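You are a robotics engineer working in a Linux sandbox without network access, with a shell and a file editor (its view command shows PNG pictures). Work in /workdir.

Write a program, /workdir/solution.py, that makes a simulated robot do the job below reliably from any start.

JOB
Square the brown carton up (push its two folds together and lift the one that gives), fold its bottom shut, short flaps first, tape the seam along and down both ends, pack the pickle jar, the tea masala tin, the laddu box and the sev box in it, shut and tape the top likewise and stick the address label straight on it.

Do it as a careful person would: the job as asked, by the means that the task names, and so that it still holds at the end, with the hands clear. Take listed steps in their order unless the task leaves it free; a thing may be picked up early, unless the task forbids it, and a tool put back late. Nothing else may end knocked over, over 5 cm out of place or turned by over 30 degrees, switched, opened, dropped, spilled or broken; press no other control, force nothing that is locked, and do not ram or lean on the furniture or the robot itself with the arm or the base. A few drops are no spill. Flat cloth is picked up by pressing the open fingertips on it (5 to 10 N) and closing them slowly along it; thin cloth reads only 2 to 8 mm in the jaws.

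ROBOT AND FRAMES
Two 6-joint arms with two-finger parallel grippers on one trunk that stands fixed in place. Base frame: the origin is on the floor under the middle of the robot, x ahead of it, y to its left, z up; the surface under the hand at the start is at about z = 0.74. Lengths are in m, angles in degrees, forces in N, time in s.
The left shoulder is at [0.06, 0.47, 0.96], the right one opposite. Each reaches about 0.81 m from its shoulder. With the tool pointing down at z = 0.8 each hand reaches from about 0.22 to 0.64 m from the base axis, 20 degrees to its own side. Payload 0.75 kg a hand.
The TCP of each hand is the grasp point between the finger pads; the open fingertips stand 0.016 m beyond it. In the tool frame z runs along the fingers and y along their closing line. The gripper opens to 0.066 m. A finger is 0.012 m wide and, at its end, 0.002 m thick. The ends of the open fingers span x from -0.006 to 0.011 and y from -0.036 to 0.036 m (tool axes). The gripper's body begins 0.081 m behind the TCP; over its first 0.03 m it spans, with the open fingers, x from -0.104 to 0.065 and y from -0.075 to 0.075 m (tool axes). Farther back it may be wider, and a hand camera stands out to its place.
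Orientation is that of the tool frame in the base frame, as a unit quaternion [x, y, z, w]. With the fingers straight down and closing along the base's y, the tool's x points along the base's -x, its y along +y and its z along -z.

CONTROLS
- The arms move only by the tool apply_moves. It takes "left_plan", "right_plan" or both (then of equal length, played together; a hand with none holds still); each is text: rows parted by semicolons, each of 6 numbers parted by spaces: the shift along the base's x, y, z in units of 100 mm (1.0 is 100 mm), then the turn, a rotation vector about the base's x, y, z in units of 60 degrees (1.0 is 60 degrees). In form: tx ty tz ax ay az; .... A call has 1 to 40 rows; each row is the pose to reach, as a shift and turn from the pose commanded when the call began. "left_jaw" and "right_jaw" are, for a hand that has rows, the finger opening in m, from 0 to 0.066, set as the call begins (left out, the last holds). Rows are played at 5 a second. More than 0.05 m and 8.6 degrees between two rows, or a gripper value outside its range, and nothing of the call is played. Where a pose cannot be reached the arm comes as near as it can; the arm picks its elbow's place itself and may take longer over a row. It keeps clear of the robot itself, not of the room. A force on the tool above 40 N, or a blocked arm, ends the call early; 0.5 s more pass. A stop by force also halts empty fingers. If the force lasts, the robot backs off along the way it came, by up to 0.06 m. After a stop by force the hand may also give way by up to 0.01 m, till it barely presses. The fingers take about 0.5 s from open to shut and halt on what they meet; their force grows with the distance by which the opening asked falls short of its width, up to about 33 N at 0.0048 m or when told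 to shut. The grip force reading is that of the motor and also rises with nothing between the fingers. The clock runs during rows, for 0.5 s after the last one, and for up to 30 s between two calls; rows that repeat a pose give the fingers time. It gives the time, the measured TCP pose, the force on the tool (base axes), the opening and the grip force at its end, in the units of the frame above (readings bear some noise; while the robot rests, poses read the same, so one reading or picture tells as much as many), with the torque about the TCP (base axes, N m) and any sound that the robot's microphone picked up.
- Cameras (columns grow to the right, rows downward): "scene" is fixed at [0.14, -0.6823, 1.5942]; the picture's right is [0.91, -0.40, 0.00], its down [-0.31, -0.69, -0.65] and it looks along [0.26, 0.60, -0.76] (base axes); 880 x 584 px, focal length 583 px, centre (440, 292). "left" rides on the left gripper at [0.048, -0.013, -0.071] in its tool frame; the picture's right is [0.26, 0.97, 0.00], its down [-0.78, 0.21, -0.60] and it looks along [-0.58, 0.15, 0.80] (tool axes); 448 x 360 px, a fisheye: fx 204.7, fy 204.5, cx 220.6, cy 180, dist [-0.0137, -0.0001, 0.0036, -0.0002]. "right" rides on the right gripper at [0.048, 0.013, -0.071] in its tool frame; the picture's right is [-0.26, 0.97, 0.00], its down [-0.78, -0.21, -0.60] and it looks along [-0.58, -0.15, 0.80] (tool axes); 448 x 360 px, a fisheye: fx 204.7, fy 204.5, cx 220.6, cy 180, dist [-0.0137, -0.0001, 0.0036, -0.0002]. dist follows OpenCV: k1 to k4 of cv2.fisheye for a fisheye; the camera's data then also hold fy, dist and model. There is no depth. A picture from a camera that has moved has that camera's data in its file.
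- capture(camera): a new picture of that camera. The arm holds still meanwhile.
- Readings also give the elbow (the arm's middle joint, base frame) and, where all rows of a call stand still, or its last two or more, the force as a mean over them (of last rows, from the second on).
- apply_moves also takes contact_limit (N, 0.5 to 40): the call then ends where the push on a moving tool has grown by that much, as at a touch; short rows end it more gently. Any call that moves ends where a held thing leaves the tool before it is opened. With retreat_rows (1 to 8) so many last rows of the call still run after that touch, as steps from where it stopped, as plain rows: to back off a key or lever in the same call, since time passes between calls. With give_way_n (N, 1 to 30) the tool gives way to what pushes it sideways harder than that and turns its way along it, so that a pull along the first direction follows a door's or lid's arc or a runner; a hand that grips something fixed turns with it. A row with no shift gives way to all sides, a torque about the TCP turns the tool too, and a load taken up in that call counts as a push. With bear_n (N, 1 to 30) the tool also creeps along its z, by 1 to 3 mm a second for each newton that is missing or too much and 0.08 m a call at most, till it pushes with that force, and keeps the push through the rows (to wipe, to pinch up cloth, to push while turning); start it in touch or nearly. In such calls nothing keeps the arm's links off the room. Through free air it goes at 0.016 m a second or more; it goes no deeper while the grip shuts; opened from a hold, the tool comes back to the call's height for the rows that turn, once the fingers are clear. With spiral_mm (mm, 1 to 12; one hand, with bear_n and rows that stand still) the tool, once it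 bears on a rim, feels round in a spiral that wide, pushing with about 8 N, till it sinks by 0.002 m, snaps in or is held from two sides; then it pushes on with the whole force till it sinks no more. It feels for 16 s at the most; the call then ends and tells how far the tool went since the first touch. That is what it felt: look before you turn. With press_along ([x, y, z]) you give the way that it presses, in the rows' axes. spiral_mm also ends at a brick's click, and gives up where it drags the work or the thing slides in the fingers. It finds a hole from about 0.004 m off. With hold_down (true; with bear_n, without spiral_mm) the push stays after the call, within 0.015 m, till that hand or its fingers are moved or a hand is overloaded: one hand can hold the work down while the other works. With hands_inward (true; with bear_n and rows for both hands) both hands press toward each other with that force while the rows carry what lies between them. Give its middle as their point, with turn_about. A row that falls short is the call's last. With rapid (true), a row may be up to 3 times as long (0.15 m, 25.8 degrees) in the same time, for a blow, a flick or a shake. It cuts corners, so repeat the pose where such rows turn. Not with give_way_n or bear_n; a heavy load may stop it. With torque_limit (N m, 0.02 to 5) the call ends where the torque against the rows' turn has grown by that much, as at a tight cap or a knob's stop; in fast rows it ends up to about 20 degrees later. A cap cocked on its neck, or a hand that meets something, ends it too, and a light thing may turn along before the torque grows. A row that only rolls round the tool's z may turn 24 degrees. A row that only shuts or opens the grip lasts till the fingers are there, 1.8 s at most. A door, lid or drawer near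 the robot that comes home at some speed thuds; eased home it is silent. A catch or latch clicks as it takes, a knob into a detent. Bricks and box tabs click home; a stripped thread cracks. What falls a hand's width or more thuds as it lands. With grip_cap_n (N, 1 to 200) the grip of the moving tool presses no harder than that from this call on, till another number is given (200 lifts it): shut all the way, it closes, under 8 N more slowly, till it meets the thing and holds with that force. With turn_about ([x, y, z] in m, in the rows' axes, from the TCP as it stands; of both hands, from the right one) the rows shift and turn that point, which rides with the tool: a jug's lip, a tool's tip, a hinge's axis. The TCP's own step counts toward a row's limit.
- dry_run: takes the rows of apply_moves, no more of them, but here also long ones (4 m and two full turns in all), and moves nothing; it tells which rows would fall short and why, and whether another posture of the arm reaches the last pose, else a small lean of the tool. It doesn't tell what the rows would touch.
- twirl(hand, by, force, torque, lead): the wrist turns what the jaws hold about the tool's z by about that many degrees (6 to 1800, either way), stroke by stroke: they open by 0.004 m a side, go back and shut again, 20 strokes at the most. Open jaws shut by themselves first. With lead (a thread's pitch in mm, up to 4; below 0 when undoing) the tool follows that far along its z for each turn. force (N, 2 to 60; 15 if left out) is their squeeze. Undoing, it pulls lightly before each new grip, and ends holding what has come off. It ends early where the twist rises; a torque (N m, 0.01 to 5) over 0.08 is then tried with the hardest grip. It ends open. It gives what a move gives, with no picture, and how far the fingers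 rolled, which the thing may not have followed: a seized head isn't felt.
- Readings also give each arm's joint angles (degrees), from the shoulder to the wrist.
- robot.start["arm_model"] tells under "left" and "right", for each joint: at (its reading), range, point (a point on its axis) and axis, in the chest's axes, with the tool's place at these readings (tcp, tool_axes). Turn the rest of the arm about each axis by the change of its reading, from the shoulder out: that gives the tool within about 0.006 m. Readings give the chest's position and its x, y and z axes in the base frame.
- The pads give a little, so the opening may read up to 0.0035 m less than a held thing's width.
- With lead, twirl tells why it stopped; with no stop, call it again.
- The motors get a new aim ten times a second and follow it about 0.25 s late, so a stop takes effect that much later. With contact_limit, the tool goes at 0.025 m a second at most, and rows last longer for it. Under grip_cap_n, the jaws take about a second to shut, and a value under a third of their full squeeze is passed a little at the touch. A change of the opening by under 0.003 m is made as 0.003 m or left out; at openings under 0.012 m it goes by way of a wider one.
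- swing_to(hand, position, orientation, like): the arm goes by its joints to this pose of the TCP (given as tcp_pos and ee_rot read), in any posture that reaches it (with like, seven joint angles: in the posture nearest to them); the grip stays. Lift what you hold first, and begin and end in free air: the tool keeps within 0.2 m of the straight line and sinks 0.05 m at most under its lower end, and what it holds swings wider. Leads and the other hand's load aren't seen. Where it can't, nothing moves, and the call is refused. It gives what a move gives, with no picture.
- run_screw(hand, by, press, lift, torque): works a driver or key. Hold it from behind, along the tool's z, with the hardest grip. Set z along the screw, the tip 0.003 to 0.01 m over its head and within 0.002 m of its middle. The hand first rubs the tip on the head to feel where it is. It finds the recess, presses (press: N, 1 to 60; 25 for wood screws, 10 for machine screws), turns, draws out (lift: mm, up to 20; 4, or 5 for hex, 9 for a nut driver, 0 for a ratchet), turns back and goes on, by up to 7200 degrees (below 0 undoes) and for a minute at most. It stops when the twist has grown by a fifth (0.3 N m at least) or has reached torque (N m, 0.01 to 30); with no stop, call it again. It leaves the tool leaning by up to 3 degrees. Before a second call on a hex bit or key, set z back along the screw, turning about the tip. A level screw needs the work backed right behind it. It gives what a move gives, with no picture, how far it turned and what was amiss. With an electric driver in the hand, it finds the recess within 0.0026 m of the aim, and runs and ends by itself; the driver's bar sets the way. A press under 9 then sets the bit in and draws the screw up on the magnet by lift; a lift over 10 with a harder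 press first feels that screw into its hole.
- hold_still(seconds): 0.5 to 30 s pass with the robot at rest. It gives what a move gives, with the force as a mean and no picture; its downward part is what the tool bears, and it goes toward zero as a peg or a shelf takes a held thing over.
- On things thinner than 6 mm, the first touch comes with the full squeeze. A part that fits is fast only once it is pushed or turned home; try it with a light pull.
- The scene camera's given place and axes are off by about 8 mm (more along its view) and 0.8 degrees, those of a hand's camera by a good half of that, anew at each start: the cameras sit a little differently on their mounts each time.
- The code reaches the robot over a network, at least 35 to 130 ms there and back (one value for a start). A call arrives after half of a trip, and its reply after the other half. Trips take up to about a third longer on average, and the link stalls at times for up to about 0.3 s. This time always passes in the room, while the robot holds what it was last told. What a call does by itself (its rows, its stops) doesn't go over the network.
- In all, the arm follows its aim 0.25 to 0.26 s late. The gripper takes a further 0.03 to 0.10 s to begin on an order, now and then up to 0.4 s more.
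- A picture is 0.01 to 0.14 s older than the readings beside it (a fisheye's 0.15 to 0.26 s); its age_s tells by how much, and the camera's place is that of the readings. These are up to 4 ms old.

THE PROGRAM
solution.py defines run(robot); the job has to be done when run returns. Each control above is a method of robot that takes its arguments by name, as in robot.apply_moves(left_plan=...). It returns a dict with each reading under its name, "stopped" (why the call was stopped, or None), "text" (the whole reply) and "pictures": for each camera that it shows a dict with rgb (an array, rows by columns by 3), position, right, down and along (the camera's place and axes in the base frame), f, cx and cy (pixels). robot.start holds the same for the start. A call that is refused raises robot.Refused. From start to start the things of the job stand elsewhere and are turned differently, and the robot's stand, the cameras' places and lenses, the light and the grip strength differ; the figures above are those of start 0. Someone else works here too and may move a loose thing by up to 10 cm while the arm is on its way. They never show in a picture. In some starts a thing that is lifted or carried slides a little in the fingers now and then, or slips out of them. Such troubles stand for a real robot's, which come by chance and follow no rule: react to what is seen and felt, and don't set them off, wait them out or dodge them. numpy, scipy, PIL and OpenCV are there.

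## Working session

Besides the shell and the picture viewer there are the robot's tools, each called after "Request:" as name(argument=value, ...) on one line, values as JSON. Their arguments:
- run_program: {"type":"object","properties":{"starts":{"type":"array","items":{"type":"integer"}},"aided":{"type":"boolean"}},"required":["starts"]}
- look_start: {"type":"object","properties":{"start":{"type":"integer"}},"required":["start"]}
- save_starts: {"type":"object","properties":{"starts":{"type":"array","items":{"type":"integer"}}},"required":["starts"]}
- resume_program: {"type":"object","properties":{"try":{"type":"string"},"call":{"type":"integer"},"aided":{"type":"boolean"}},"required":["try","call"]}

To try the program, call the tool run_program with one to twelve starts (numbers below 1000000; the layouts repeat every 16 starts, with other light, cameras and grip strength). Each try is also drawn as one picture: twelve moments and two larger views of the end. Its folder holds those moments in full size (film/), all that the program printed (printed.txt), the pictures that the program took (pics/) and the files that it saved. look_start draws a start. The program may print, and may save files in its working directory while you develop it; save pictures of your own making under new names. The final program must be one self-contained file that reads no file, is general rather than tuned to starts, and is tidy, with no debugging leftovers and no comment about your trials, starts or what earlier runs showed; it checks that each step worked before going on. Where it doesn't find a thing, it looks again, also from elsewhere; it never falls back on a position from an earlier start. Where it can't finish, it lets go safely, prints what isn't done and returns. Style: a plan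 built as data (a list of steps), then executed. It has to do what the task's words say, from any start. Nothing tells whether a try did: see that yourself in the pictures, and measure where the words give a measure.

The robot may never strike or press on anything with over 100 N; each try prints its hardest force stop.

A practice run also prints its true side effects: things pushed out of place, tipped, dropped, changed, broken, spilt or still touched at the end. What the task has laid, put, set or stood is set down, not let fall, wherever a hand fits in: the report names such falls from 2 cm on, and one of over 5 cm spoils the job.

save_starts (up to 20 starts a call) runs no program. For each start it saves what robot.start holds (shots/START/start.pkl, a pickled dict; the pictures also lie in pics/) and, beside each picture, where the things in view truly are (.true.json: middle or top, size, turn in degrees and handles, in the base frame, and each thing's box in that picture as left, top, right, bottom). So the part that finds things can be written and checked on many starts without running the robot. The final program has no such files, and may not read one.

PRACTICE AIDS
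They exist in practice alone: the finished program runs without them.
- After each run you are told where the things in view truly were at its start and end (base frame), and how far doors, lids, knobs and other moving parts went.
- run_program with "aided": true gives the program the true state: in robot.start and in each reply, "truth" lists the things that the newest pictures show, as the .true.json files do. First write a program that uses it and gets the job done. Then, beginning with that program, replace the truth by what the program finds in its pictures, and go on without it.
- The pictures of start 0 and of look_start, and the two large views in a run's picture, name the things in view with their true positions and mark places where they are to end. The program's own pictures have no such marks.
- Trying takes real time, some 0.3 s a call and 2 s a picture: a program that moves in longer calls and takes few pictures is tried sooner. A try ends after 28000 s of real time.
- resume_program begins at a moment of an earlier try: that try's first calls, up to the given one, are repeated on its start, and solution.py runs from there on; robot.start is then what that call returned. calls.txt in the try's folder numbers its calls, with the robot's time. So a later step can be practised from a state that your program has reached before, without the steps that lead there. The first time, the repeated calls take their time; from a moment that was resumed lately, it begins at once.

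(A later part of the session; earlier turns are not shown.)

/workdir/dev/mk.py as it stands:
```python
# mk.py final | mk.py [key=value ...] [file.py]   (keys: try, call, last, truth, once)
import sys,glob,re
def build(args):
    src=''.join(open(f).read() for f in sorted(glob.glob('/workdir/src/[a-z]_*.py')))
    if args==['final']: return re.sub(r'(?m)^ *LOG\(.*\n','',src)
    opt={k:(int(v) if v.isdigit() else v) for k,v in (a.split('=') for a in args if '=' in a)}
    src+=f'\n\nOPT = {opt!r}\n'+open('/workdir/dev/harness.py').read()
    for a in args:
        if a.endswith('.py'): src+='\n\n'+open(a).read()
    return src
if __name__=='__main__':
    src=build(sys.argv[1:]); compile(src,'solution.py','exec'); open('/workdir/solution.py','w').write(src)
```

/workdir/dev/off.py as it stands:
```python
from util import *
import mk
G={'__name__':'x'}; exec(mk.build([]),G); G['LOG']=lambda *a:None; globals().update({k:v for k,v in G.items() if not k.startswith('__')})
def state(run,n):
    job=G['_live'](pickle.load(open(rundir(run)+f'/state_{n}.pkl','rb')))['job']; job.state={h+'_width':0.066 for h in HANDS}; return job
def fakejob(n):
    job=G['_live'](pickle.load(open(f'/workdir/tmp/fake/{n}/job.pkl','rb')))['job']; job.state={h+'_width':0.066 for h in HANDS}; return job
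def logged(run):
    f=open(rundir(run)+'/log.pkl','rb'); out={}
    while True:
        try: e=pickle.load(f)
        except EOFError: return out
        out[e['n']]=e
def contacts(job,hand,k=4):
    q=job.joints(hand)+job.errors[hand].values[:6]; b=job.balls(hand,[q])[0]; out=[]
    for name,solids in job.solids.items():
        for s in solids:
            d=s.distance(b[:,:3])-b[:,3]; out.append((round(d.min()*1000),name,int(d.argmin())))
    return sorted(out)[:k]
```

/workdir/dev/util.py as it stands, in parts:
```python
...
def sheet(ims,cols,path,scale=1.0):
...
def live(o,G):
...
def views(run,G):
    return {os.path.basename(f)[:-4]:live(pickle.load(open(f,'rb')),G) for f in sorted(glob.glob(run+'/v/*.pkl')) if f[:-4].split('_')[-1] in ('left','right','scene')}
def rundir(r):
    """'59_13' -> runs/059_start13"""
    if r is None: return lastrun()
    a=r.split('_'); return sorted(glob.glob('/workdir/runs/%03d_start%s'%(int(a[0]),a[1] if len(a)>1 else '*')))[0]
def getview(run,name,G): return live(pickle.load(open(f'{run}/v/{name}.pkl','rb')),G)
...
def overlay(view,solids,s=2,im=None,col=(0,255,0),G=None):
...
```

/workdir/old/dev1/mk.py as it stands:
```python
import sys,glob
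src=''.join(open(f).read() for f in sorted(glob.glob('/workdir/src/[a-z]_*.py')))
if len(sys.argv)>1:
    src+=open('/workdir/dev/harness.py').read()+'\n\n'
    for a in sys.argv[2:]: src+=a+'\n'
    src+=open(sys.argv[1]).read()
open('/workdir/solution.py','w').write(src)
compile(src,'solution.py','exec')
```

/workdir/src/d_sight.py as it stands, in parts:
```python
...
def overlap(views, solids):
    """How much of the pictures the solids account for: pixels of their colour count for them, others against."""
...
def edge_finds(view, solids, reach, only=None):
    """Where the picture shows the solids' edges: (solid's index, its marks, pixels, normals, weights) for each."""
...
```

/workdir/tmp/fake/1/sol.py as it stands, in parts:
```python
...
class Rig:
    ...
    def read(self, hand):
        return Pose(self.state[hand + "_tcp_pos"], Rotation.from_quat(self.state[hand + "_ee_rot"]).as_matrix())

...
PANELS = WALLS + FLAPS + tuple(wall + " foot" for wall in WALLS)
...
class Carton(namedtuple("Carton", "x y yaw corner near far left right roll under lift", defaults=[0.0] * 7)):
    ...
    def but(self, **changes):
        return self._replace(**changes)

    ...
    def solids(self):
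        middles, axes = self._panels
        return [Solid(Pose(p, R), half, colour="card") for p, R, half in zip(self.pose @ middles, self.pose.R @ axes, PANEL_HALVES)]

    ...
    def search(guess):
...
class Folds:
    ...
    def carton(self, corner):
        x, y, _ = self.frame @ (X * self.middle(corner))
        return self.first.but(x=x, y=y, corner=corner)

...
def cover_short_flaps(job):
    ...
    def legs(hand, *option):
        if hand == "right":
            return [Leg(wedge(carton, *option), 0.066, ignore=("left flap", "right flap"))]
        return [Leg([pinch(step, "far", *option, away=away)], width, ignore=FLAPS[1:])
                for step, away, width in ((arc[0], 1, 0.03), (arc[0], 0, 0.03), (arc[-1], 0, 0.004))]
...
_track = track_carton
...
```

```bash
cd /workdir/dev; sed -n '47,68p' util.py; ls ../runs/084_start44/v | grep -i "^033[5-9]\|^035[0-3]"; cat > /tmp/t.py <<'E'
from off import *
ims=[]
for run,n in (('84_44',338),('84_35',None)):
    d=rundir(run)
    if n is None:
        import re; n=int(re.search(r'== 20 .*?\[(\d+)\]',open(d+'/log.txt').read())[1])
    job=state(run,n); print(job.carton)
    for v in job.views[:2]:
        im=overlay(v,job.carton.solids(),G=G); ims.append(im)
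sheet(ims,2,'/tmp/a.png',0.75)
E
PYTHONPATH=/workdir/dev:$PYTHONPATH python3 /tmp/t.py
```

```text
def views(run,G):
    return {os.path.basename(f)[:-4]:live(pickle.load(open(f,'rb')),G) for f in sorted(glob.glob(run+'/v/*.pkl')) if f[:-4].split('_')[-1] in ('left','right','scene')}
def rundir(r):
    """'59_13' -> runs/059_start13"""
    if r is None: return lastrun()
    a=r.split('_'); return sorted(glob.glob('/workdir/runs/%03d_start%s'%(int(a[0]),a[1] if len(a)>1 else '*')))[0]
def getview(run,name,G): return live(pickle.load(open(f'{run}/v/{name}.pkl','rb')),G)
def cases(run,kind,G):
    for f in sorted(glob.glob(f'{run}/v/*_{kind}*.pkl')):
        c=live(pickle.load(open(f,'rb')),G); c['id']=os.path.basename(run).replace('start','')+'/'+os.path.basename(f)[:4]
        c['views']=[getview(run,v,G) for v in c['views']]; yield c

def overlay(view,solids,s=2,im=None,col=(0,255,0),G=None):
    if im is None:
        im=view.rgb.copy(); h=view.hidden>0; im[h]=(im[h]*0.6+np.array([60,0,60])).astype(np.uint8)
        im=cv2.resize(im,None,fx=s,fy=s,interpolation=cv2.INTER_CUBIC)
    for i,marks,found,normal,w in G['edge_finds'](view,solids,2.5):
        q=(view.project(solids[i].pose@marks)+0.5)*s-0.5
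        for a,ww in zip(q,w):
            if np.isfinite(ww): cv2.circle(im,tuple(np.round(a*16).astype(int)),16,col if ww>0.6 else (0,255,255) if ww>0.2 else (255,0,255),-1,cv2.LINE_AA,4)
    return im
def start_view(s,c,G):
0337_left.pkl
0338_right.pkl
0338_track.pkl
0352_left.pkl
0353_right.pkl
0353_track.pkl
Carton(x=0.37668803382803845, y=0.00827390648498558, yaw=-89.19073926316265, corner=90.03203721208895, near=-9.0, far=0.0, left=-9.0, right=9.0, roll=0.0, under=90.0, lift=0.0)Traceback (most recent call last):
  File "/tmp/t.py", line 8, in <module>
    for v in job.views[:2]:
             ^^^^^^^^^
AttributeError: 'Job' object has no attribute 'views'. Did you mean: 'view'?
```

View /tmp/a.png

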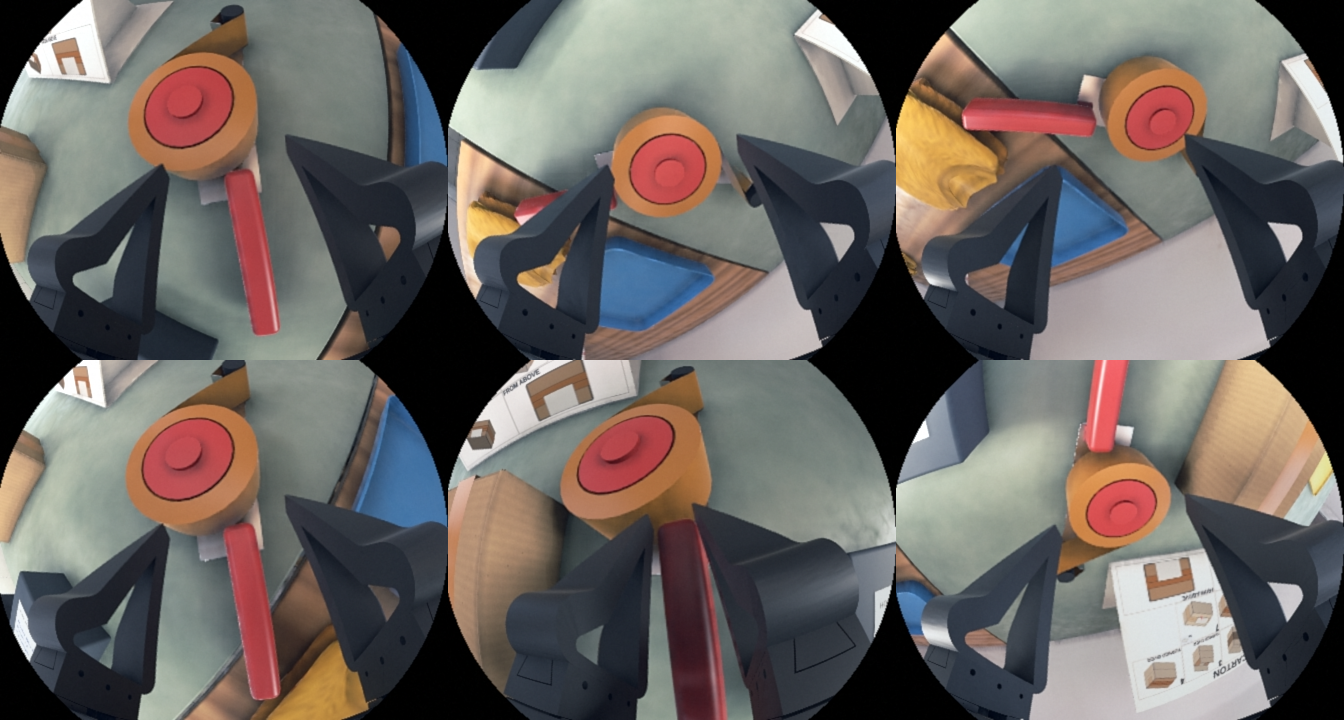

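```bash
cd /workdir/dev; cat > /tmp/t.py <<'E'
from off import *
import re
ims=[]
for run in ('84_44','84_35'):
    d=rundir(run); n=int(re.search(r'== 20 .*?\[(\d+)\]',open(d+'/log.txt').read())[1])
    c=live(pickle.load(open(d+f'/v/{n:04d}_track.pkl','rb')),G); print(c.keys())
    vs=[getview(d,v,G) for v in c['views']]; carton=state(run,n).carton
    for v in vs[:2]: ims.append(overlay(v,carton.solids(),G=G)[:520,130:800])
    angles=np.arange(-30,25,3.0); solids=[carton.but(right=a).solids() for a in angles]
    print(angles); o=np.array([overlap(vs,e) for e in solids])/10; print((o-o.max()).round(0))
    for v in vs:
        print(np.round([sum(np.nansum(np.minimum(4*w[m[:,2]>0.034],2)-0.5) for _,m,_,_,w in edge_finds(v,s,2.5,PANELS.index('right flap'))) for s in solids],0))
sheet(ims,2,'/tmp/a.png',1.0)
E
PYTHONPATH=/workdir/dev:$PYTHONPATH python3 /tmp/t.py; sed -n '73,150p' ../src/d_sight.py
```

```text
dict_keys(['views', 'guesses', 'rigid', 'truth', 'found'])
[-30. -27. -24. -21. -18. -15. -12.  -9.  -6.  -3.   0.   3.   6.   9.  12.  15.  18.  21.  24.]
[-35. -26. -17.  -7.  -3.  -0.   0.  -1.  -1.  -2.  -2.  -3.  -3.  -3.  -4.  -4.  -5.  -5.  -6.]
[-2. -2. -2. -2. -2. -2. -2. -2. -2. -2. -2. -3. -3. -3. -3. -3. -3. -3. -3.]
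[-8. -8. -8. -8. -6. -4.  2. -1. -1. -4. -2. -5. -5.  5. -5.  4. -1. -3. -3.]
dict_keys(['views', 'guesses', 'rigid', 'truth', 'found'])
[-30. -27. -24. -21. -18. -15. -12.  -9.  -6.  -3.   0.   3.   6.   9.  12.  15.  18.  21.  24.]
[-38. -29. -19.  -8.  -1.   0.  -1.  -2.  -2.  -2.  -1.  -1.  -0.  -1.  -1.  -2.  -3.  -4.  -5.]
[-2. -2. -2. -2. -2. -2. -2. -3. -3. -3. -3. -3. -4. -1. -0.  0. -4. -4.  0.]
[-8. -8. -8. -8. -4.  6. -6. -6. -2. -1. -1. -1. -5. -5.  1. -5. -2. -4. -3.]
def overlap(views, solids):
    """How much of the pictures the solids account for: pixels of their colour count for them, others against."""
    solids = [solid for solid in solids if solid.colour]
    corners = [solid.corners() for solid in solids]
    colours = list(dict.fromkeys(solid.colour for solid in solids))
    total = 0.0
    for view in views:
        pixels = np.clip(8 * view.project(np.concatenate(corners)) - 4, -3e4, 3e4).astype(np.int32)
        painted = np.zeros(view.evidence(colours[0]).shape, np.uint8)
        for solid, points in zip(solids, np.split(pixels, np.cumsum([len(c) for c in corners]))):
            cv2.fillConvexPoly(painted, cv2.convexHull(points), 1 + colours.index(solid.colour), shift=4)
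        total += sum(view.evidence(colour)[painted == 1 + i].sum() for i, colour in enumerate(colours))
    return total


def climb(score, values, steps):
    """Betters the values one at a time, in ever smaller steps."""
    values, best = np.array(values, float), score(values)
    for size in (1.0, 0.5, 0.25, 0.12):
        for _ in range(8):
            before = best
            for move in np.r_[np.diag(steps), -np.diag(steps)] * size:
                trial = score(values + move)
                if trial > best:
                    values, best = values + move, trial
            if best == before:
                break
    return values, best


def edge_finds(view, solids, reach, only=None):
    """Where the picture shows the solids' edges: (solid's index, its marks, pixels, normals, weights) for each."""
    finds = []
    for index, solid in enumerate(solids):
        marks = solid.outline(view.pose.p, 0.008) if solid.colour and only in (None, index) else []
        if not len(marks):
            continue
        point, tangent, inward = np.moveaxis(placed(marks, solid.pose), 1, 0)
        outward = np.cross(tangent, point - view.pose.p)
        outward *= -np.sign((outward * inward).sum(1, keepdims=True)) / np.linalg.norm(outward, axis=1, keepdims=True)
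        rays = point + 0.003 * outward - view.pose.p
        depth = np.linalg.norm(rays, axis=1)
        rays /= depth[:, None]
        behind = np.array([each.range(view.pose.p, rays) - depth for each in solids])
        alike = behind[[each.colour == solid.colour for each in solids]].min(0)
        steepness = np.abs(rays @ solid.pose.R[:, solid.half.argmin()]) + 1e-6
        for chosen, image, kind, weight in (
                (np.isinf(alike) & (behind.min(0) > -0.01), view.colours[solid.colour], "fall", 1.0),
                (np.isfinite(alike) & (alike * steepness > 0.01), view.colours["light"], "step", 0.5)):
            if chosen.any():
                found, normal, strength = trace(view, image, placed(marks[chosen], solid.pose), reach, kind)
                unknown = (strength < 0) | (sample(view.murk, found) > 0.5) & (solid.colour == "card")
                weights = np.where(unknown, np.nan, weight * ramp(strength, 0.03, 0.12))
                finds.append((index, marks[chosen, 0], found, normal, weights))
    return finds


def fit_edges(views, build, values, spread):
    """Adjusts the values from which solids are built till their edges lie on those in the pictures.

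    Returns them, with the share of the edges in sight that were found in place."""
    first, values = np.array(values, float), np.array(values, float)
    for reach in (7, 4, 3.5):
        finds = [edge_finds(view, build(values), reach) for view in views]
        if not all(finds):
            return values, 0.0
        found, normal, weights = ([np.concatenate([f[k] for f in each]) for each in finds] for k in (2, 3, 4))
        weights = np.concatenate(weights)

        def gaps(trial):
            solids = build(trial)
            return np.concatenate([
                ((view.project(np.concatenate([solids[f[0]].pose @ f[1] for f in each])) - pixels) * normals).sum(1)
                for view, each, pixels, normals in zip(views, finds, found, normal)])
        values = least_squares(lambda trial: np.r_[gaps(trial) * np.nan_to_num(weights), (trial - first) / spread],
                               values, loss="cauchy", f_scale=reach / 3, x_scale=spread, max_nfev=8).x
    in_place = (np.abs(gaps(values)) < 3.0) & (weights > 0.2)
    return values, in_place.sum() / max(np.isfinite(weights).sum(), 12)
```

View /tmp/a.png

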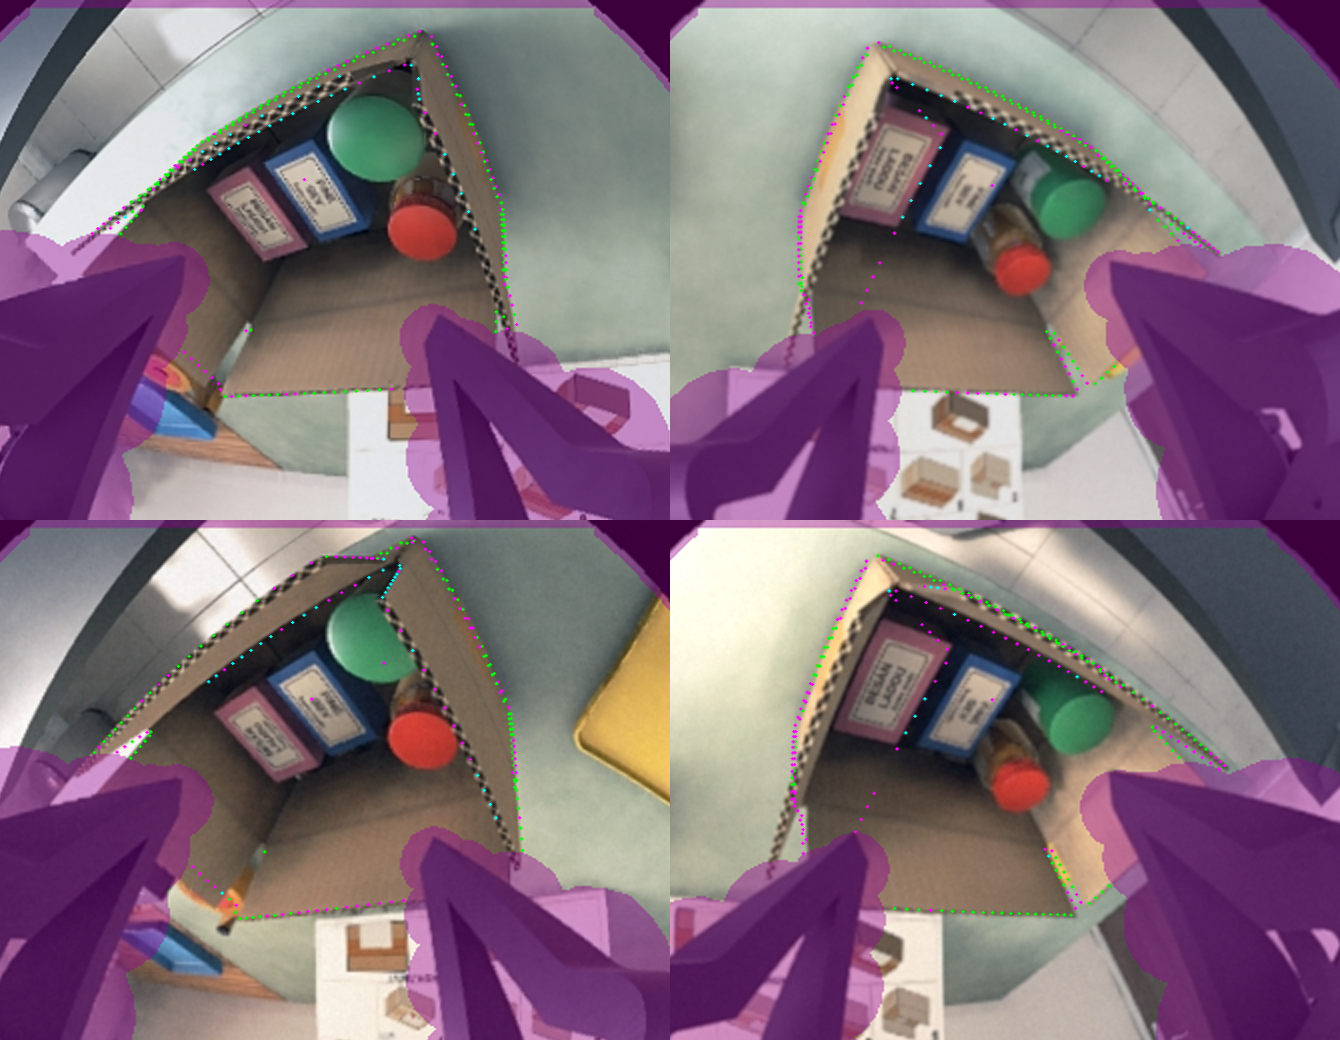

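```bash
cd /workdir; sed -n '/== 8 /,$p' runs/084_start45/log.txt | grep -v "vantage" | cut -c1-140 | grep -v "mv.*('l'" | head -60; grep -h "station" runs/084_start45/log.txt
```

```text
== 8 tape the bottom [159] sim 323 real 686
   mv 160 ('r', [-1, 0, -1, 0, 0, 0], [-2, 0, 0])
  find [161] tape gun [ 562. -407.] -4.0 q0.77 0.3s err [ 8. -2.] -0.0
  draw 0.0169 0
   mv 162 ('r', [1, -1, 2, -1, 2, 0], [-2, -1, 1])
  find [163] tape gun [ 563. -409.] -4.1 q0.78 0.1s err [ 9. -4.] -0.1
   mv 164 ('r', [-2, 1, 0, 0, 0, 0], [1, 0, 1])
   mv 165 ('r', [1, -1, 0, 0, 0, 0], [-2, -1, 2])
   mv 166 ('r', [1, 0, 0, 0, 0, 0], [-4, -1, 4])
  [167] stopped: stopped in row 6 (right hand): the held thing left the tool; the commanded pose is now the measured one
!! [167] attempt 0 Slipped('a move was stopped in row 6 (right hand): the held thing left the tool') [('tape_seam', 2152), ('take_gun', 2103
  (again)
   mv 172 ('r', [2, 2, 3, 0, 1, 0], [0, 0, -2])
  track [175] (374 -141 -34.0 th92.0 n48 f51 l87 r87 R0) q0.54 3.0s true (369 -138 -33.0 th90.7 n53 f48 l87 r88 R0)
   mv 176 ('r', [-1, -4, -6, 0, 0, 0], [-4, -1, 0])
  find [177] tape gun [ 559. -404.] -0.4 q0.71 0.3s err [ 8. -2.] -0.4
  draw 0.0137 0
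   mv 178 ('r', [-1, 3, 2, -1, 2, 0], [0, 0, 2])
  find [179] tape gun [ 560. -406.] -0.4 q0.71 0.1s err [ 9. -4.] -0.4
   mv 180 ('r', [0, -2, 0, 0, 0, 0], [2, 1, 1])
   mv 181 ('r', [2, 0, 1, 0, 0, 0], [0, -1, 3])
   mv 182 ('r', [1, 1, 0, 0, 0, 0], [-3, -1, 2])
   mv 183 ('r', [-4, 1, -5, 0, 1, 0], [2, 1, -8])
  held [184] tape gun [-4. -1.  9. -1. -3. -1.] q0.72 true [-12.   3.   9.   0.  -4.  -0.]
  grip [ 3.2 -1.4 -0.9  1.3 -1.7  0.9] 0.72 0.0216
  [185] stopped: stopped in row 5 (right hand): the held thing left the tool; the commanded pose is now the measured one
!! [185] attempt 1 Slipped('a move was stopped in row 5 (right hand): the held thing left the tool') [('tape_seam', 2153), ('travel', 539), 
  (again)
   mv 190 ('r', [0, 0, 0, 0, 1, 0], [-4, 0, -2])
  track [193] (374 -141 -34.0 th91.9 n42 f51 l87 r87 R0) q0.52 2.1s true (369 -138 -33.0 th90.7 n53 f48 l87 r88 R0)
   mv 194 ('r', [-2, -2, -5, 0, 1, 0], [0, 0, 1])
  find [195] tape gun [ 486. -420.] 11.1 q0.86 0.6s err [9. 0.] 0.1
   mv 196 ('r', [2, 1, 4, 0, 0, 0], [3, 0, 0])
  find [197] tape gun [ 487. -420.] 11.0 q0.75 0.9s err [ 9. -0.] 0.0
  draw -0.0516 10
!! [197] attempt 2 Failure('the hand has no room at the gun') [('tape_seam', 2152), ('take_gun', 2092)]
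  (again)
   mv 202 ('r', [1, 2, -2, 0, 0, 0], [-3, 0, -2])
  track [205] (375 -141 -33.5 th83.5 n42 f54 l90 r84 R0) q0.42 4.7s true (369 -138 -33.0 th90.7 n53 f48 l87 r88 R0)
   mv 206 ('r', [-2, -3, -2, 0, 0, 0], [0, 0, 2])
  find [207] tape gun [ 486. -421.] 10.9 q0.70 0.5s err [ 8. -1.] -0.1
  draw -0.0523 10
!! [207] attempt 3 Failure('the hand has no room at the gun') [('tape_seam', 2152), ('take_gun', 2092)]
  (again)
   mv 212 ('r', [0, 1, -2, 0, 0, 0], [0, 0, -3])
  track [215] (392 -150 -34.4 th72.1 n33 f48 l87 r81 R0) q0.54 4.0s true (369 -138 -33.0 th90.7 n53 f48 l87 r88 R0)
  shove right (392 -150 -34.4 th72.1 n33 f48 l87 r81 R0) (371 -122 -34.4 th72.1 n33 f48 l87 r81 R0) 0.0021 0.0049
   mv 217 ('r', [-2, 0, -9, -1, 1, 0], [-6, -1, 1])
   mv 218 ('r', [1, -1, 4, 0, 0, 0], [5, 1, 0])
   mv 219 ('r', [0, -1, -3, 0, 1, 0], [-5, -1, 0])
  track [222] (375 -141 -37.4 th71.1 n36 f48 l87 r84 R0) q0.49 2.7s true (350 -128 -35.9 th90.1 n52 f48 l87 r87 R0)
   mv 223 ('r', [-3, -1, 2, 0, -1, 0], [1, 1, 2])
  find [224] tape gun [ 486. -420.] 11.0 q0.80 0.5s err [ 8. -0.] -0.0
  draw -0.0524 10
!! [224] attempt 4 Failure('the hand has no room at the gun') [('tape_seam', 2152), ('take_gun', 2092)]
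  (again)
STOPPED at 8 tape the bottom
   mv 229 ('r', [1, 3, 0, 0, 0, 0], [-1, 0, -2])
  station [  0.36  -0.13 -35.  ] 0.0129 rough 0.0129 lift 0.0129
  station [  0.36  -0.13 -35.  ] 0.0129 rough 0.0129 lift 0.0129
```

```bash
cd /workdir; grep -H "Slipped" runs/07[5-9]*/log.txt runs/08*/log.txt | sed 's/runs\///; s/\/log.txt//; s/Slipped(.a move was stopped in//; s/: the held thing left the tool.)//' | cut -c1-150; echo; grep -H "isn't where it was" runs/07[5-9]*/log.txt runs/08*/log.txt | sed 's/runs\///; s/\/log.txt//' | cut -c1-130; ls -d runs/07[5-9]* runs/08* | wc -l
```

```text
076_start5:!! [534] attempt 3  row 3 (right hand) [('stick_label', 2040), ('take_label', 1994), ('_spied', 2347), ('move', 427), ('_play', 623)]
078_start11:!! [136] recovery 1  row 5 (left hand) [('withdraw', 2265), ('park', 1250), ('travel', 538), ('_spied', 2504), ('move', 434), ('_play', 63
081_start4:!! [332] attempt 1  row 5 (left hand) [('pack', 2243), ('_spied', 2676), ('move', 434), ('_play', 636)]
083_start11:!! [150] attempt 0  row 8 (right hand) [('tape_seam', 2152), ('take_gun', 2103), ('_spied', 2721), ('move', 435), ('_play', 642)]
083_start11:!! [255] attempt 0  row 6 (left hand) [('pack', 2287), ('_spied', 2721), ('move', 435), ('_play', 642)]
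083_start14:!! [471] attempt 0  row 5 (right hand) [('return_gun', 2080), ('put_gun_back', 2124), ('travel', 539), ('_spied', 2721), ('move', 435), ('
083_start14:!! [493] attempt 1  row 3 (right hand) [('return_gun', 2080), ('put_gun_back', 2126), ('_spied', 2721), ('move', 435), ('_play', 642)]
084_start45:!! [167] attempt 0  row 6 (right hand) [('tape_seam', 2152), ('take_gun', 2103), ('_spied', 2751), ('move', 435), ('_play', 642)]
084_start45:!! [185] attempt 1  row 5 (right hand) [('tape_seam', 2153), ('travel', 539), ('_spied', 2751), ('move', 435), ('_play', 642)]

076_start5:!! [271] attempt 0 Failure("the laddu box isn't where it was") [('pack', 1922), ('confirm', 1200)]
078_start10:!! [92] attempt 0 Failure("the carton isn't where it was") [('stand_up', 1638), ('carry', 1616), ('confirm_carton', 12
078_start10:!! [115] attempt 1 Failure("the carton isn't where it was") [('stand_up', 1639), ('carry', 1616), ('confirm_carton', 1
078_start10:!! [257] attempt 0 Failure("the carton isn't where it was") [('stand_up', 1639), ('carry', 1616), ('confirm_carton', 1
078_start10:!! [268] attempt 1 Failure("the carton isn't where it was") [('stand_up', 1639), ('carry', 1616), ('confirm_carton', 1
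078_start10:!! [291] attempt 0 Failure("the carton isn't where it was") [('spread_flaps', 1756), ('push_flaps', 1741), ('confirm_c
078_start10:!! [302] attempt 1 Failure("the carton isn't where it was") [('spread_flaps', 1756), ('push_flaps', 1741), ('confirm_c
078_start2:!! [122] attempt 0 Failure("the carton isn't where it was") [('fold_short_flaps', 1750), ('push_flaps', 1741), ('confir
078_start3:!! [94] attempt 0 Failure("the carton isn't where it was") [('bring_to_tape', 1888), ('carry', 1616), ('confirm_carton'
078_start3:!! [105] attempt 1 Failure("the carton isn't where it was") [('bring_to_tape', 1888), ('carry', 1616), ('confirm_carton
078_start3:!! [157] attempt 0 Failure("the tape gun isn't where it was") [('tape_seam', 1954), ('take_gun', 1898), ('confirm', 123
078_start3:!! [169] attempt 1 Failure("the tape gun isn't where it was") [('tape_seam', 1954), ('take_gun', 1898), ('confirm', 123
078_start3:!! [181] attempt 2 Failure("the tape gun isn't where it was") [('tape_seam', 1954), ('take_gun', 1898), ('confirm', 123
078_start3:!! [193] attempt 3 Failure("the tape gun isn't where it was") [('tape_seam', 1954), ('take_gun', 1898), ('confirm', 123
078_start3:!! [205] attempt 4 Failure("the tape gun isn't where it was") [('tape_seam', 1954), ('take_gun', 1898), ('confirm', 123
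078_start7:!! [99] attempt 0 Failure("the carton isn't where it was") [('stand_up', 1639), ('carry', 1616), ('confirm_carton', 124
078_start7:!! [110] attempt 1 Failure("the carton isn't where it was") [('stand_up', 1639), ('carry', 1616), ('confirm_carton', 12
078_start7:!! [166] attempt 0 Failure("the carton isn't where it was") [('fold_long_flaps', 1805), ('confirm_carton', 1245)]
078_start7:!! [253] attempt 0 Failure("the carton isn't where it was") [('stand_up', 1639), ('carry', 1616), ('confirm_carton', 12
078_start7:!! [264] attempt 1 Failure("the carton isn't where it was") [('stand_up', 1639), ('carry', 1616), ('confirm_carton', 12
078_start7:!! [296] attempt 0 Failure("the carton isn't where it was") [('spread_flaps', 1756), ('push_flaps', 1741), ('confirm_ca
078_start7:!! [386] attempt 0 Failure("the carton isn't where it was") [('raise_flaps', 1762), ('push_flaps', 1741), ('confirm_car
078_start7:!! [397] attempt 1 Failure("the carton isn't where it was") [('raise_flaps', 1762), ('push_flaps', 1741), ('confirm_car
078_start7:!! [426] attempt 0 Failure("the carton isn't where it was") [('bring_to_tape', 1888), ('carry', 1616), ('confirm_carton
078_start7:!! [437] attempt 1 Failure("the carton isn't where it was") [('bring_to_tape', 1888), ('carry', 1616), ('confirm_carton
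081_start0:!! [269] attempt 0 Failure("the carton isn't where it was") [('pack', 2245), ('confirm_carton', 1287)]
081_start10:!! [324] attempt 0 Failure("the carton isn't where it was") [('pack', 2245), ('confirm_carton', 1287)]
081_start10:!! [348] attempt 1 Failure("the carton isn't where it was") [('pack', 2245), ('confirm_carton', 1287)]
081_start4:!! [310] attempt 0 Failure("the carton isn't where it was") [('pack', 2245), ('confirm_carton', 1287)]
083_start3:!! [224] attempt 0 Failure("the pickle jar isn't where it was") [('pack', 2278), ('confirm', 1280)]
084_start32:!! [264] attempt 0 Failure("the laddu box isn't where it was") [('pack', 2278), ('confirm', 1280)]
084_start41:!! [338] attempt 0 Failure("the sev box isn't where it was") [('pack', 2278), ('confirm', 1280)]
63
```

```bash
cd /workdir; sed -n '/== 26 /,$p' runs/084_start41/log.txt | grep "label \[\|FORCED\|!!\|choose lay\|find" | cut -c1-130 | head -12;  sed -n '/== 26 /,$p' runs/084_start32/log.txt | grep "label \[\|FORCED\|!!" | cut -c1-130; echo 36; sed -n '/== 2 /,/== 3 /p' runs/084_start36/log.txt | grep "track\|!!\|corners\|opened" | cut -c1-170; echo 41;  sed -n '/== 2 /,/== 3 /p' runs/084_start41/log.txt | grep "track\|!!\|corners\|opened\|level\|squeeze\|misses" | cut -c1-140; echo 46; sed -n '/== 8 /,/== 9 /p' runs/084_start46/log.txt | grep -A1 "track\|!!\|tape \[" | grep -v "mv\|^--\|choose"| cut -c1-170
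```

```text
  label [ 0.1456  0.09   74.9367] 0.22
  find [501] address label [ 333. -453.] -9.4 q0.90 0.2s err [1. 1.] 0.6
  choose lay_label right 0.0102 (<<run_path>.Pose object at 0x7fe8d2b03cb0>, (0.00044519767005801736)) 
  choose lay_label left 0.0196 ((54.29197421227409), 25, 20, 270) 
  FORCED no pin
  label [ 0.0081 -0.1017 45.4669] 0.15
!! [516] attempt 0 Failure("the label isn't on the carton") [('stick_label', 2435)]
  label [-0.0072 -0.1144 38.9016] 0.22
  find [527] address label [ 278. -472.] 12.3 q0.05 0.2s err [ 22. -12.] -21.7
  choose lay_label right 0.0101 (<<run_path>.Pose object at 0x7fe8d2b679b0>, (0.00044308771573432423)) 
  choose lay_label left 0.0196 ((54.46661508288795), 25, 20, 270) 
  label [-0.0064 -0.0461 23.3585] 0.84
  label [ 0.1496  0.165  63.2353] 0.17
  find [418] address label [ 425. -502.] -4.0 q0.92 0.2s err [-2. -3.] 1.0
  find [420] address label [ 431. -499.] -4.8 q0.81 0.1s err [ 4. -0.] 0.2
  FORCED no pin
  label [ 0.0137 -0.0202 -0.22  ] 0.83
  label [ 0.0137 -0.0202 -0.22  ] 0.83
  label [ 0.0142 -0.0187  0.4119] 0.86
36
  track [43] (372 9 -79.4 th2.0 n0 f0 l0 r0 R90) q0.71 0.3s true (380 8 -79.4 th2.0 n0 f0 l0 r-0 R90)
  opened 0.001 [0.0052 0.0023 0.0041]
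  track [69] (375 44 -82.2 th35.9 n0 f0 l0 r0 R90) q0.72 0.3s true (382 44 -81.9 th35.5 n0 f0 l0 r0 R90)
!! [69] attempt 0 Failure("the carton isn't square") [('square_up', 1626)]
  track [77] (376 44 -82.0 th35.2 n0 f0 l0 r0 R90) q0.74 0.2s true (382 44 -81.9 th35.5 n0 f0 l0 r0 R90)
  track [80] (375 45 -81.6 th35.2 n0 f0 l0 r0 R90) q0.70 0.6s true (382 44 -81.9 th35.5 n0 f0 l0 r0 R90)
  opened 0.0089 [-0.002   0.0047 -0.0018]
  track [95] (378 31 -81.2 th27.8 n0 f0 l0 r0 R90) q0.71 0.4s true (385 30 -81.0 th27.5 n0 f0 l0 r0 R90)
!! [95] attempt 1 Failure("the carton isn't square") [('square_up', 1626)]
  track [103] (378 32 -81.3 th27.3 n0 f0 l0 r0 R90) q0.70 0.7s true (385 30 -81.0 th27.5 n0 f0 l0 r0 R90)
  track [106] (378 32 -80.7 th27.3 n0 f0 l0 r0 R90) q0.73 0.5s true (385 30 -81.0 th27.5 n0 f0 l0 r0 R90)
  opened 0.0019 [0.0027 0.0005 0.0001]
  track [121] (388 -16 -79.2 th77.2 n0 f0 l0 r0 R90) q0.65 0.4s true (394 -16 -79.5 th76.5 n0 f0 l0 r0 R90)
  corners {'left': ((-0.14528363659031268), (0, 30, 1)), 'right': ((0.01603332840229872), (12, 0, -1))}
  track [130] (385 -1 -79.3 th91.1 n0 f0 l0 r0 R90) q0.77 0.3s true (392 -2 -79.3 th91.0 n0 f0 l0 r0 R90)
41
  track [45] (409 -14 -63.9 th2.0 n0 f0 l0 r0 R90) q0.72 0.3s true (406 -15 -64.6 th2.0 n0 f0 l0 r-0 R90)
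  level [(-0.0013), (-0.0044)] 0.0
  misses [-0.001 -0.   ]
  misses [0.0016 0.0016]
  misses [-0.001  -0.0022]
  misses [0.0001 0.0001]
  squeeze 1.7 0.0015 [array([ 0.3,  0.7, -0.5]), array([-1.2,  0.9,  0.9])]
  squeeze 1.9 0.0018 [array([-0.2, -0.1, -0.9]), array([-2. ,  3.2,  0.6])]
  squeeze 4.3 0.0019 [array([-0.2,  0.1, -0.9]), array([-2.1, -0. , -3.5])]
  squeeze 8.4 0.0032 [array([-0.3,  0.1, -0.9]), array([-3.5, -0.2, -1.6])]
  squeeze 9.7 0.0036 [array([-1.3, -0.6, -1.2]), array([-4.9,  0.6, -2. ])]
  squeeze 13.9 0.0037 [array([-1.5,  0.1, -0.8]), array([-5.2,  0.3, -2.7])]
  squeeze 13.5 0.0042 [array([-2.2,  0.2, -1.1]), array([-6.3,  3.3,  1.5])]
  squeeze 15.7 0.0042 [array([-2.5,  0.3, -1.2]), array([-6.7,  3.5,  2.9])]
  squeeze 17.6 0.0044 [array([-2.6,  0.3, -1.1]), array([-7. ,  3.2,  1. ])]
  squeeze 18.2 0.0044 [array([-2.5,  0.3, -1.1]), array([-7. ,  3. , -0.9])]
  squeeze 18.8 0.0045 [array([-2.3,  0.6, -1. ]), array([-6.7,  2.7, -0.6])]
  squeeze 21.0 0.0042 [array([-1.8, -0.2, -0.8]), array([-6. ,  2.2, -0.9])]
  opened -0.0105 [ 0.0097 -0.0045  0.007 ]
!! [78] attempt 0 Failure('the fold did not give') [('square_up', 1621), ('open_flat', 1578), ('lift', 1566)]
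  track [86] (404 -6 -66.0 th1.3 n0 f0 l0 r0 R90) q0.80 0.2s true (403 -5 -66.2 th2.0 n1 f-0 l-1 r0 R90)
  track [89] (405 -4 -65.6 th1.3 n0 f0 l0 r0 R90) q0.82 0.3s true (403 -5 -66.2 th2.0 n1 f-0 l-1 r0 R90)
  level [(-0.0012), (-0.0025)] 0.002
  misses [-0.0004  0.0005]
  squeeze 1.8 -0.0011 [array([-0. ,  0.5, -0.4]), array([ 1.1, -0.8,  0.1])]
  squeeze 3.1 0.0017 [array([-0.3,  0.3, -0.7]), array([-2. ,  0. ,  0.1])]
  squeeze 5.4 0.0024 [array([-0.5,  0.2, -1. ]), array([-2.9,  1.5, -0. ])]
  squeeze 9.2 0.0029 [array([-0.4,  0.2, -1. ]), array([-3.3,  3.1, -0.3])]
  squeeze 8.3 0.0028 [array([-0.6,  0.4, -1. ]), array([-3.4,  2.9, -2.4])]
  squeeze 9.7 0.0038 [array([-0.8,  0.8, -1. ]), array([-4.6,  1.3, -1.6])]
  squeeze 14.2 0.0039 [array([-1.1,  0.4, -1.2]), array([-5. ,  1.8, -1.2])]
  squeeze 15.5 0.0046 [array([-1.3,  0.4, -1.2]), array([-5.9,  3.1,  0.8])]
  squeeze 18.4 0.0049 [array([-1.6,  0.4, -1.2]), array([-6.5,  4.1,  1.4])]
  squeeze 17.6 0.0049 [array([-2. ,  0.3, -1.1]), array([-6.9,  3.5,  0.1])]
  squeeze 17.4 0.0049 [array([-2.1,  0.2, -1. ]), array([-7.1,  2.4, -1.3])]
  squeeze 21.0 0.0051 [array([-2.5, -0. , -1. ]), array([-7.6,  1.1, -0.7])]
  squeeze 22.0 0.0057 [array([-2.2, -0.1, -0.6]), array([-7.9,  3.7,  0.5])]
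  opened 0.0031 [0.0021 0.0066 0.0083]
  track [124] (402 -2 -65.3 th82.5 n0 f0 l0 r0 R90) q0.63 0.4s true (400 0 -65.4 th81.7 n1 f-0 l-1 r0 R90)
  corners {'left': ((-0.15227537245393283), (0, 30, 1)), 'right': ((0.012978336590527545), (12, 15, -1))}
  track [133] (399 4 -65.2 th90.7 n0 f0 l0 r0 R90) q0.65 0.7s true (397 6 -65.3 th89.7 n1 f-0 l-1 r0 R90)
46
  track [201] (408 -147 -35.9 th90.0 n90 f90 l90 r90 R0) q0.61 0.2s true (403 -150 -36.9 th89.6 n90 f90 l90 r90 R0)
  tape [0.59 0.62 0.66 0.64 0.65 0.63 0.64 0.67 0.68 0.68 0.69 0.7  0.7  0.59 0.   0.35 0.57 0.23]
!! [205] attempt 0 Failure('the tape has gaps') [('tape_seam', 2189)]
  (again)
  track [213] (407 -147 -35.9 th90.0 n90 f90 l90 r90 R0) q0.64 0.2s true (403 -150 -36.9 th89.6 n90 f90 l90 r90 R0)
  track [251] (406 -148 -36.6 th90.0 n90 f90 l90 r90 R0) q0.60 0.2s true (401 -150 -37.4 th89.6 n90 f90 l90 r90 R0)
  tape [0.57 0.6  0.64 0.63 0.66 0.65 0.66 0.68 0.69 0.7  0.7  0.73 0.74 0.73 0.43 0.52 0.55 0.24]
== 9 tip the carton over [255] sim 586 real 1248
```

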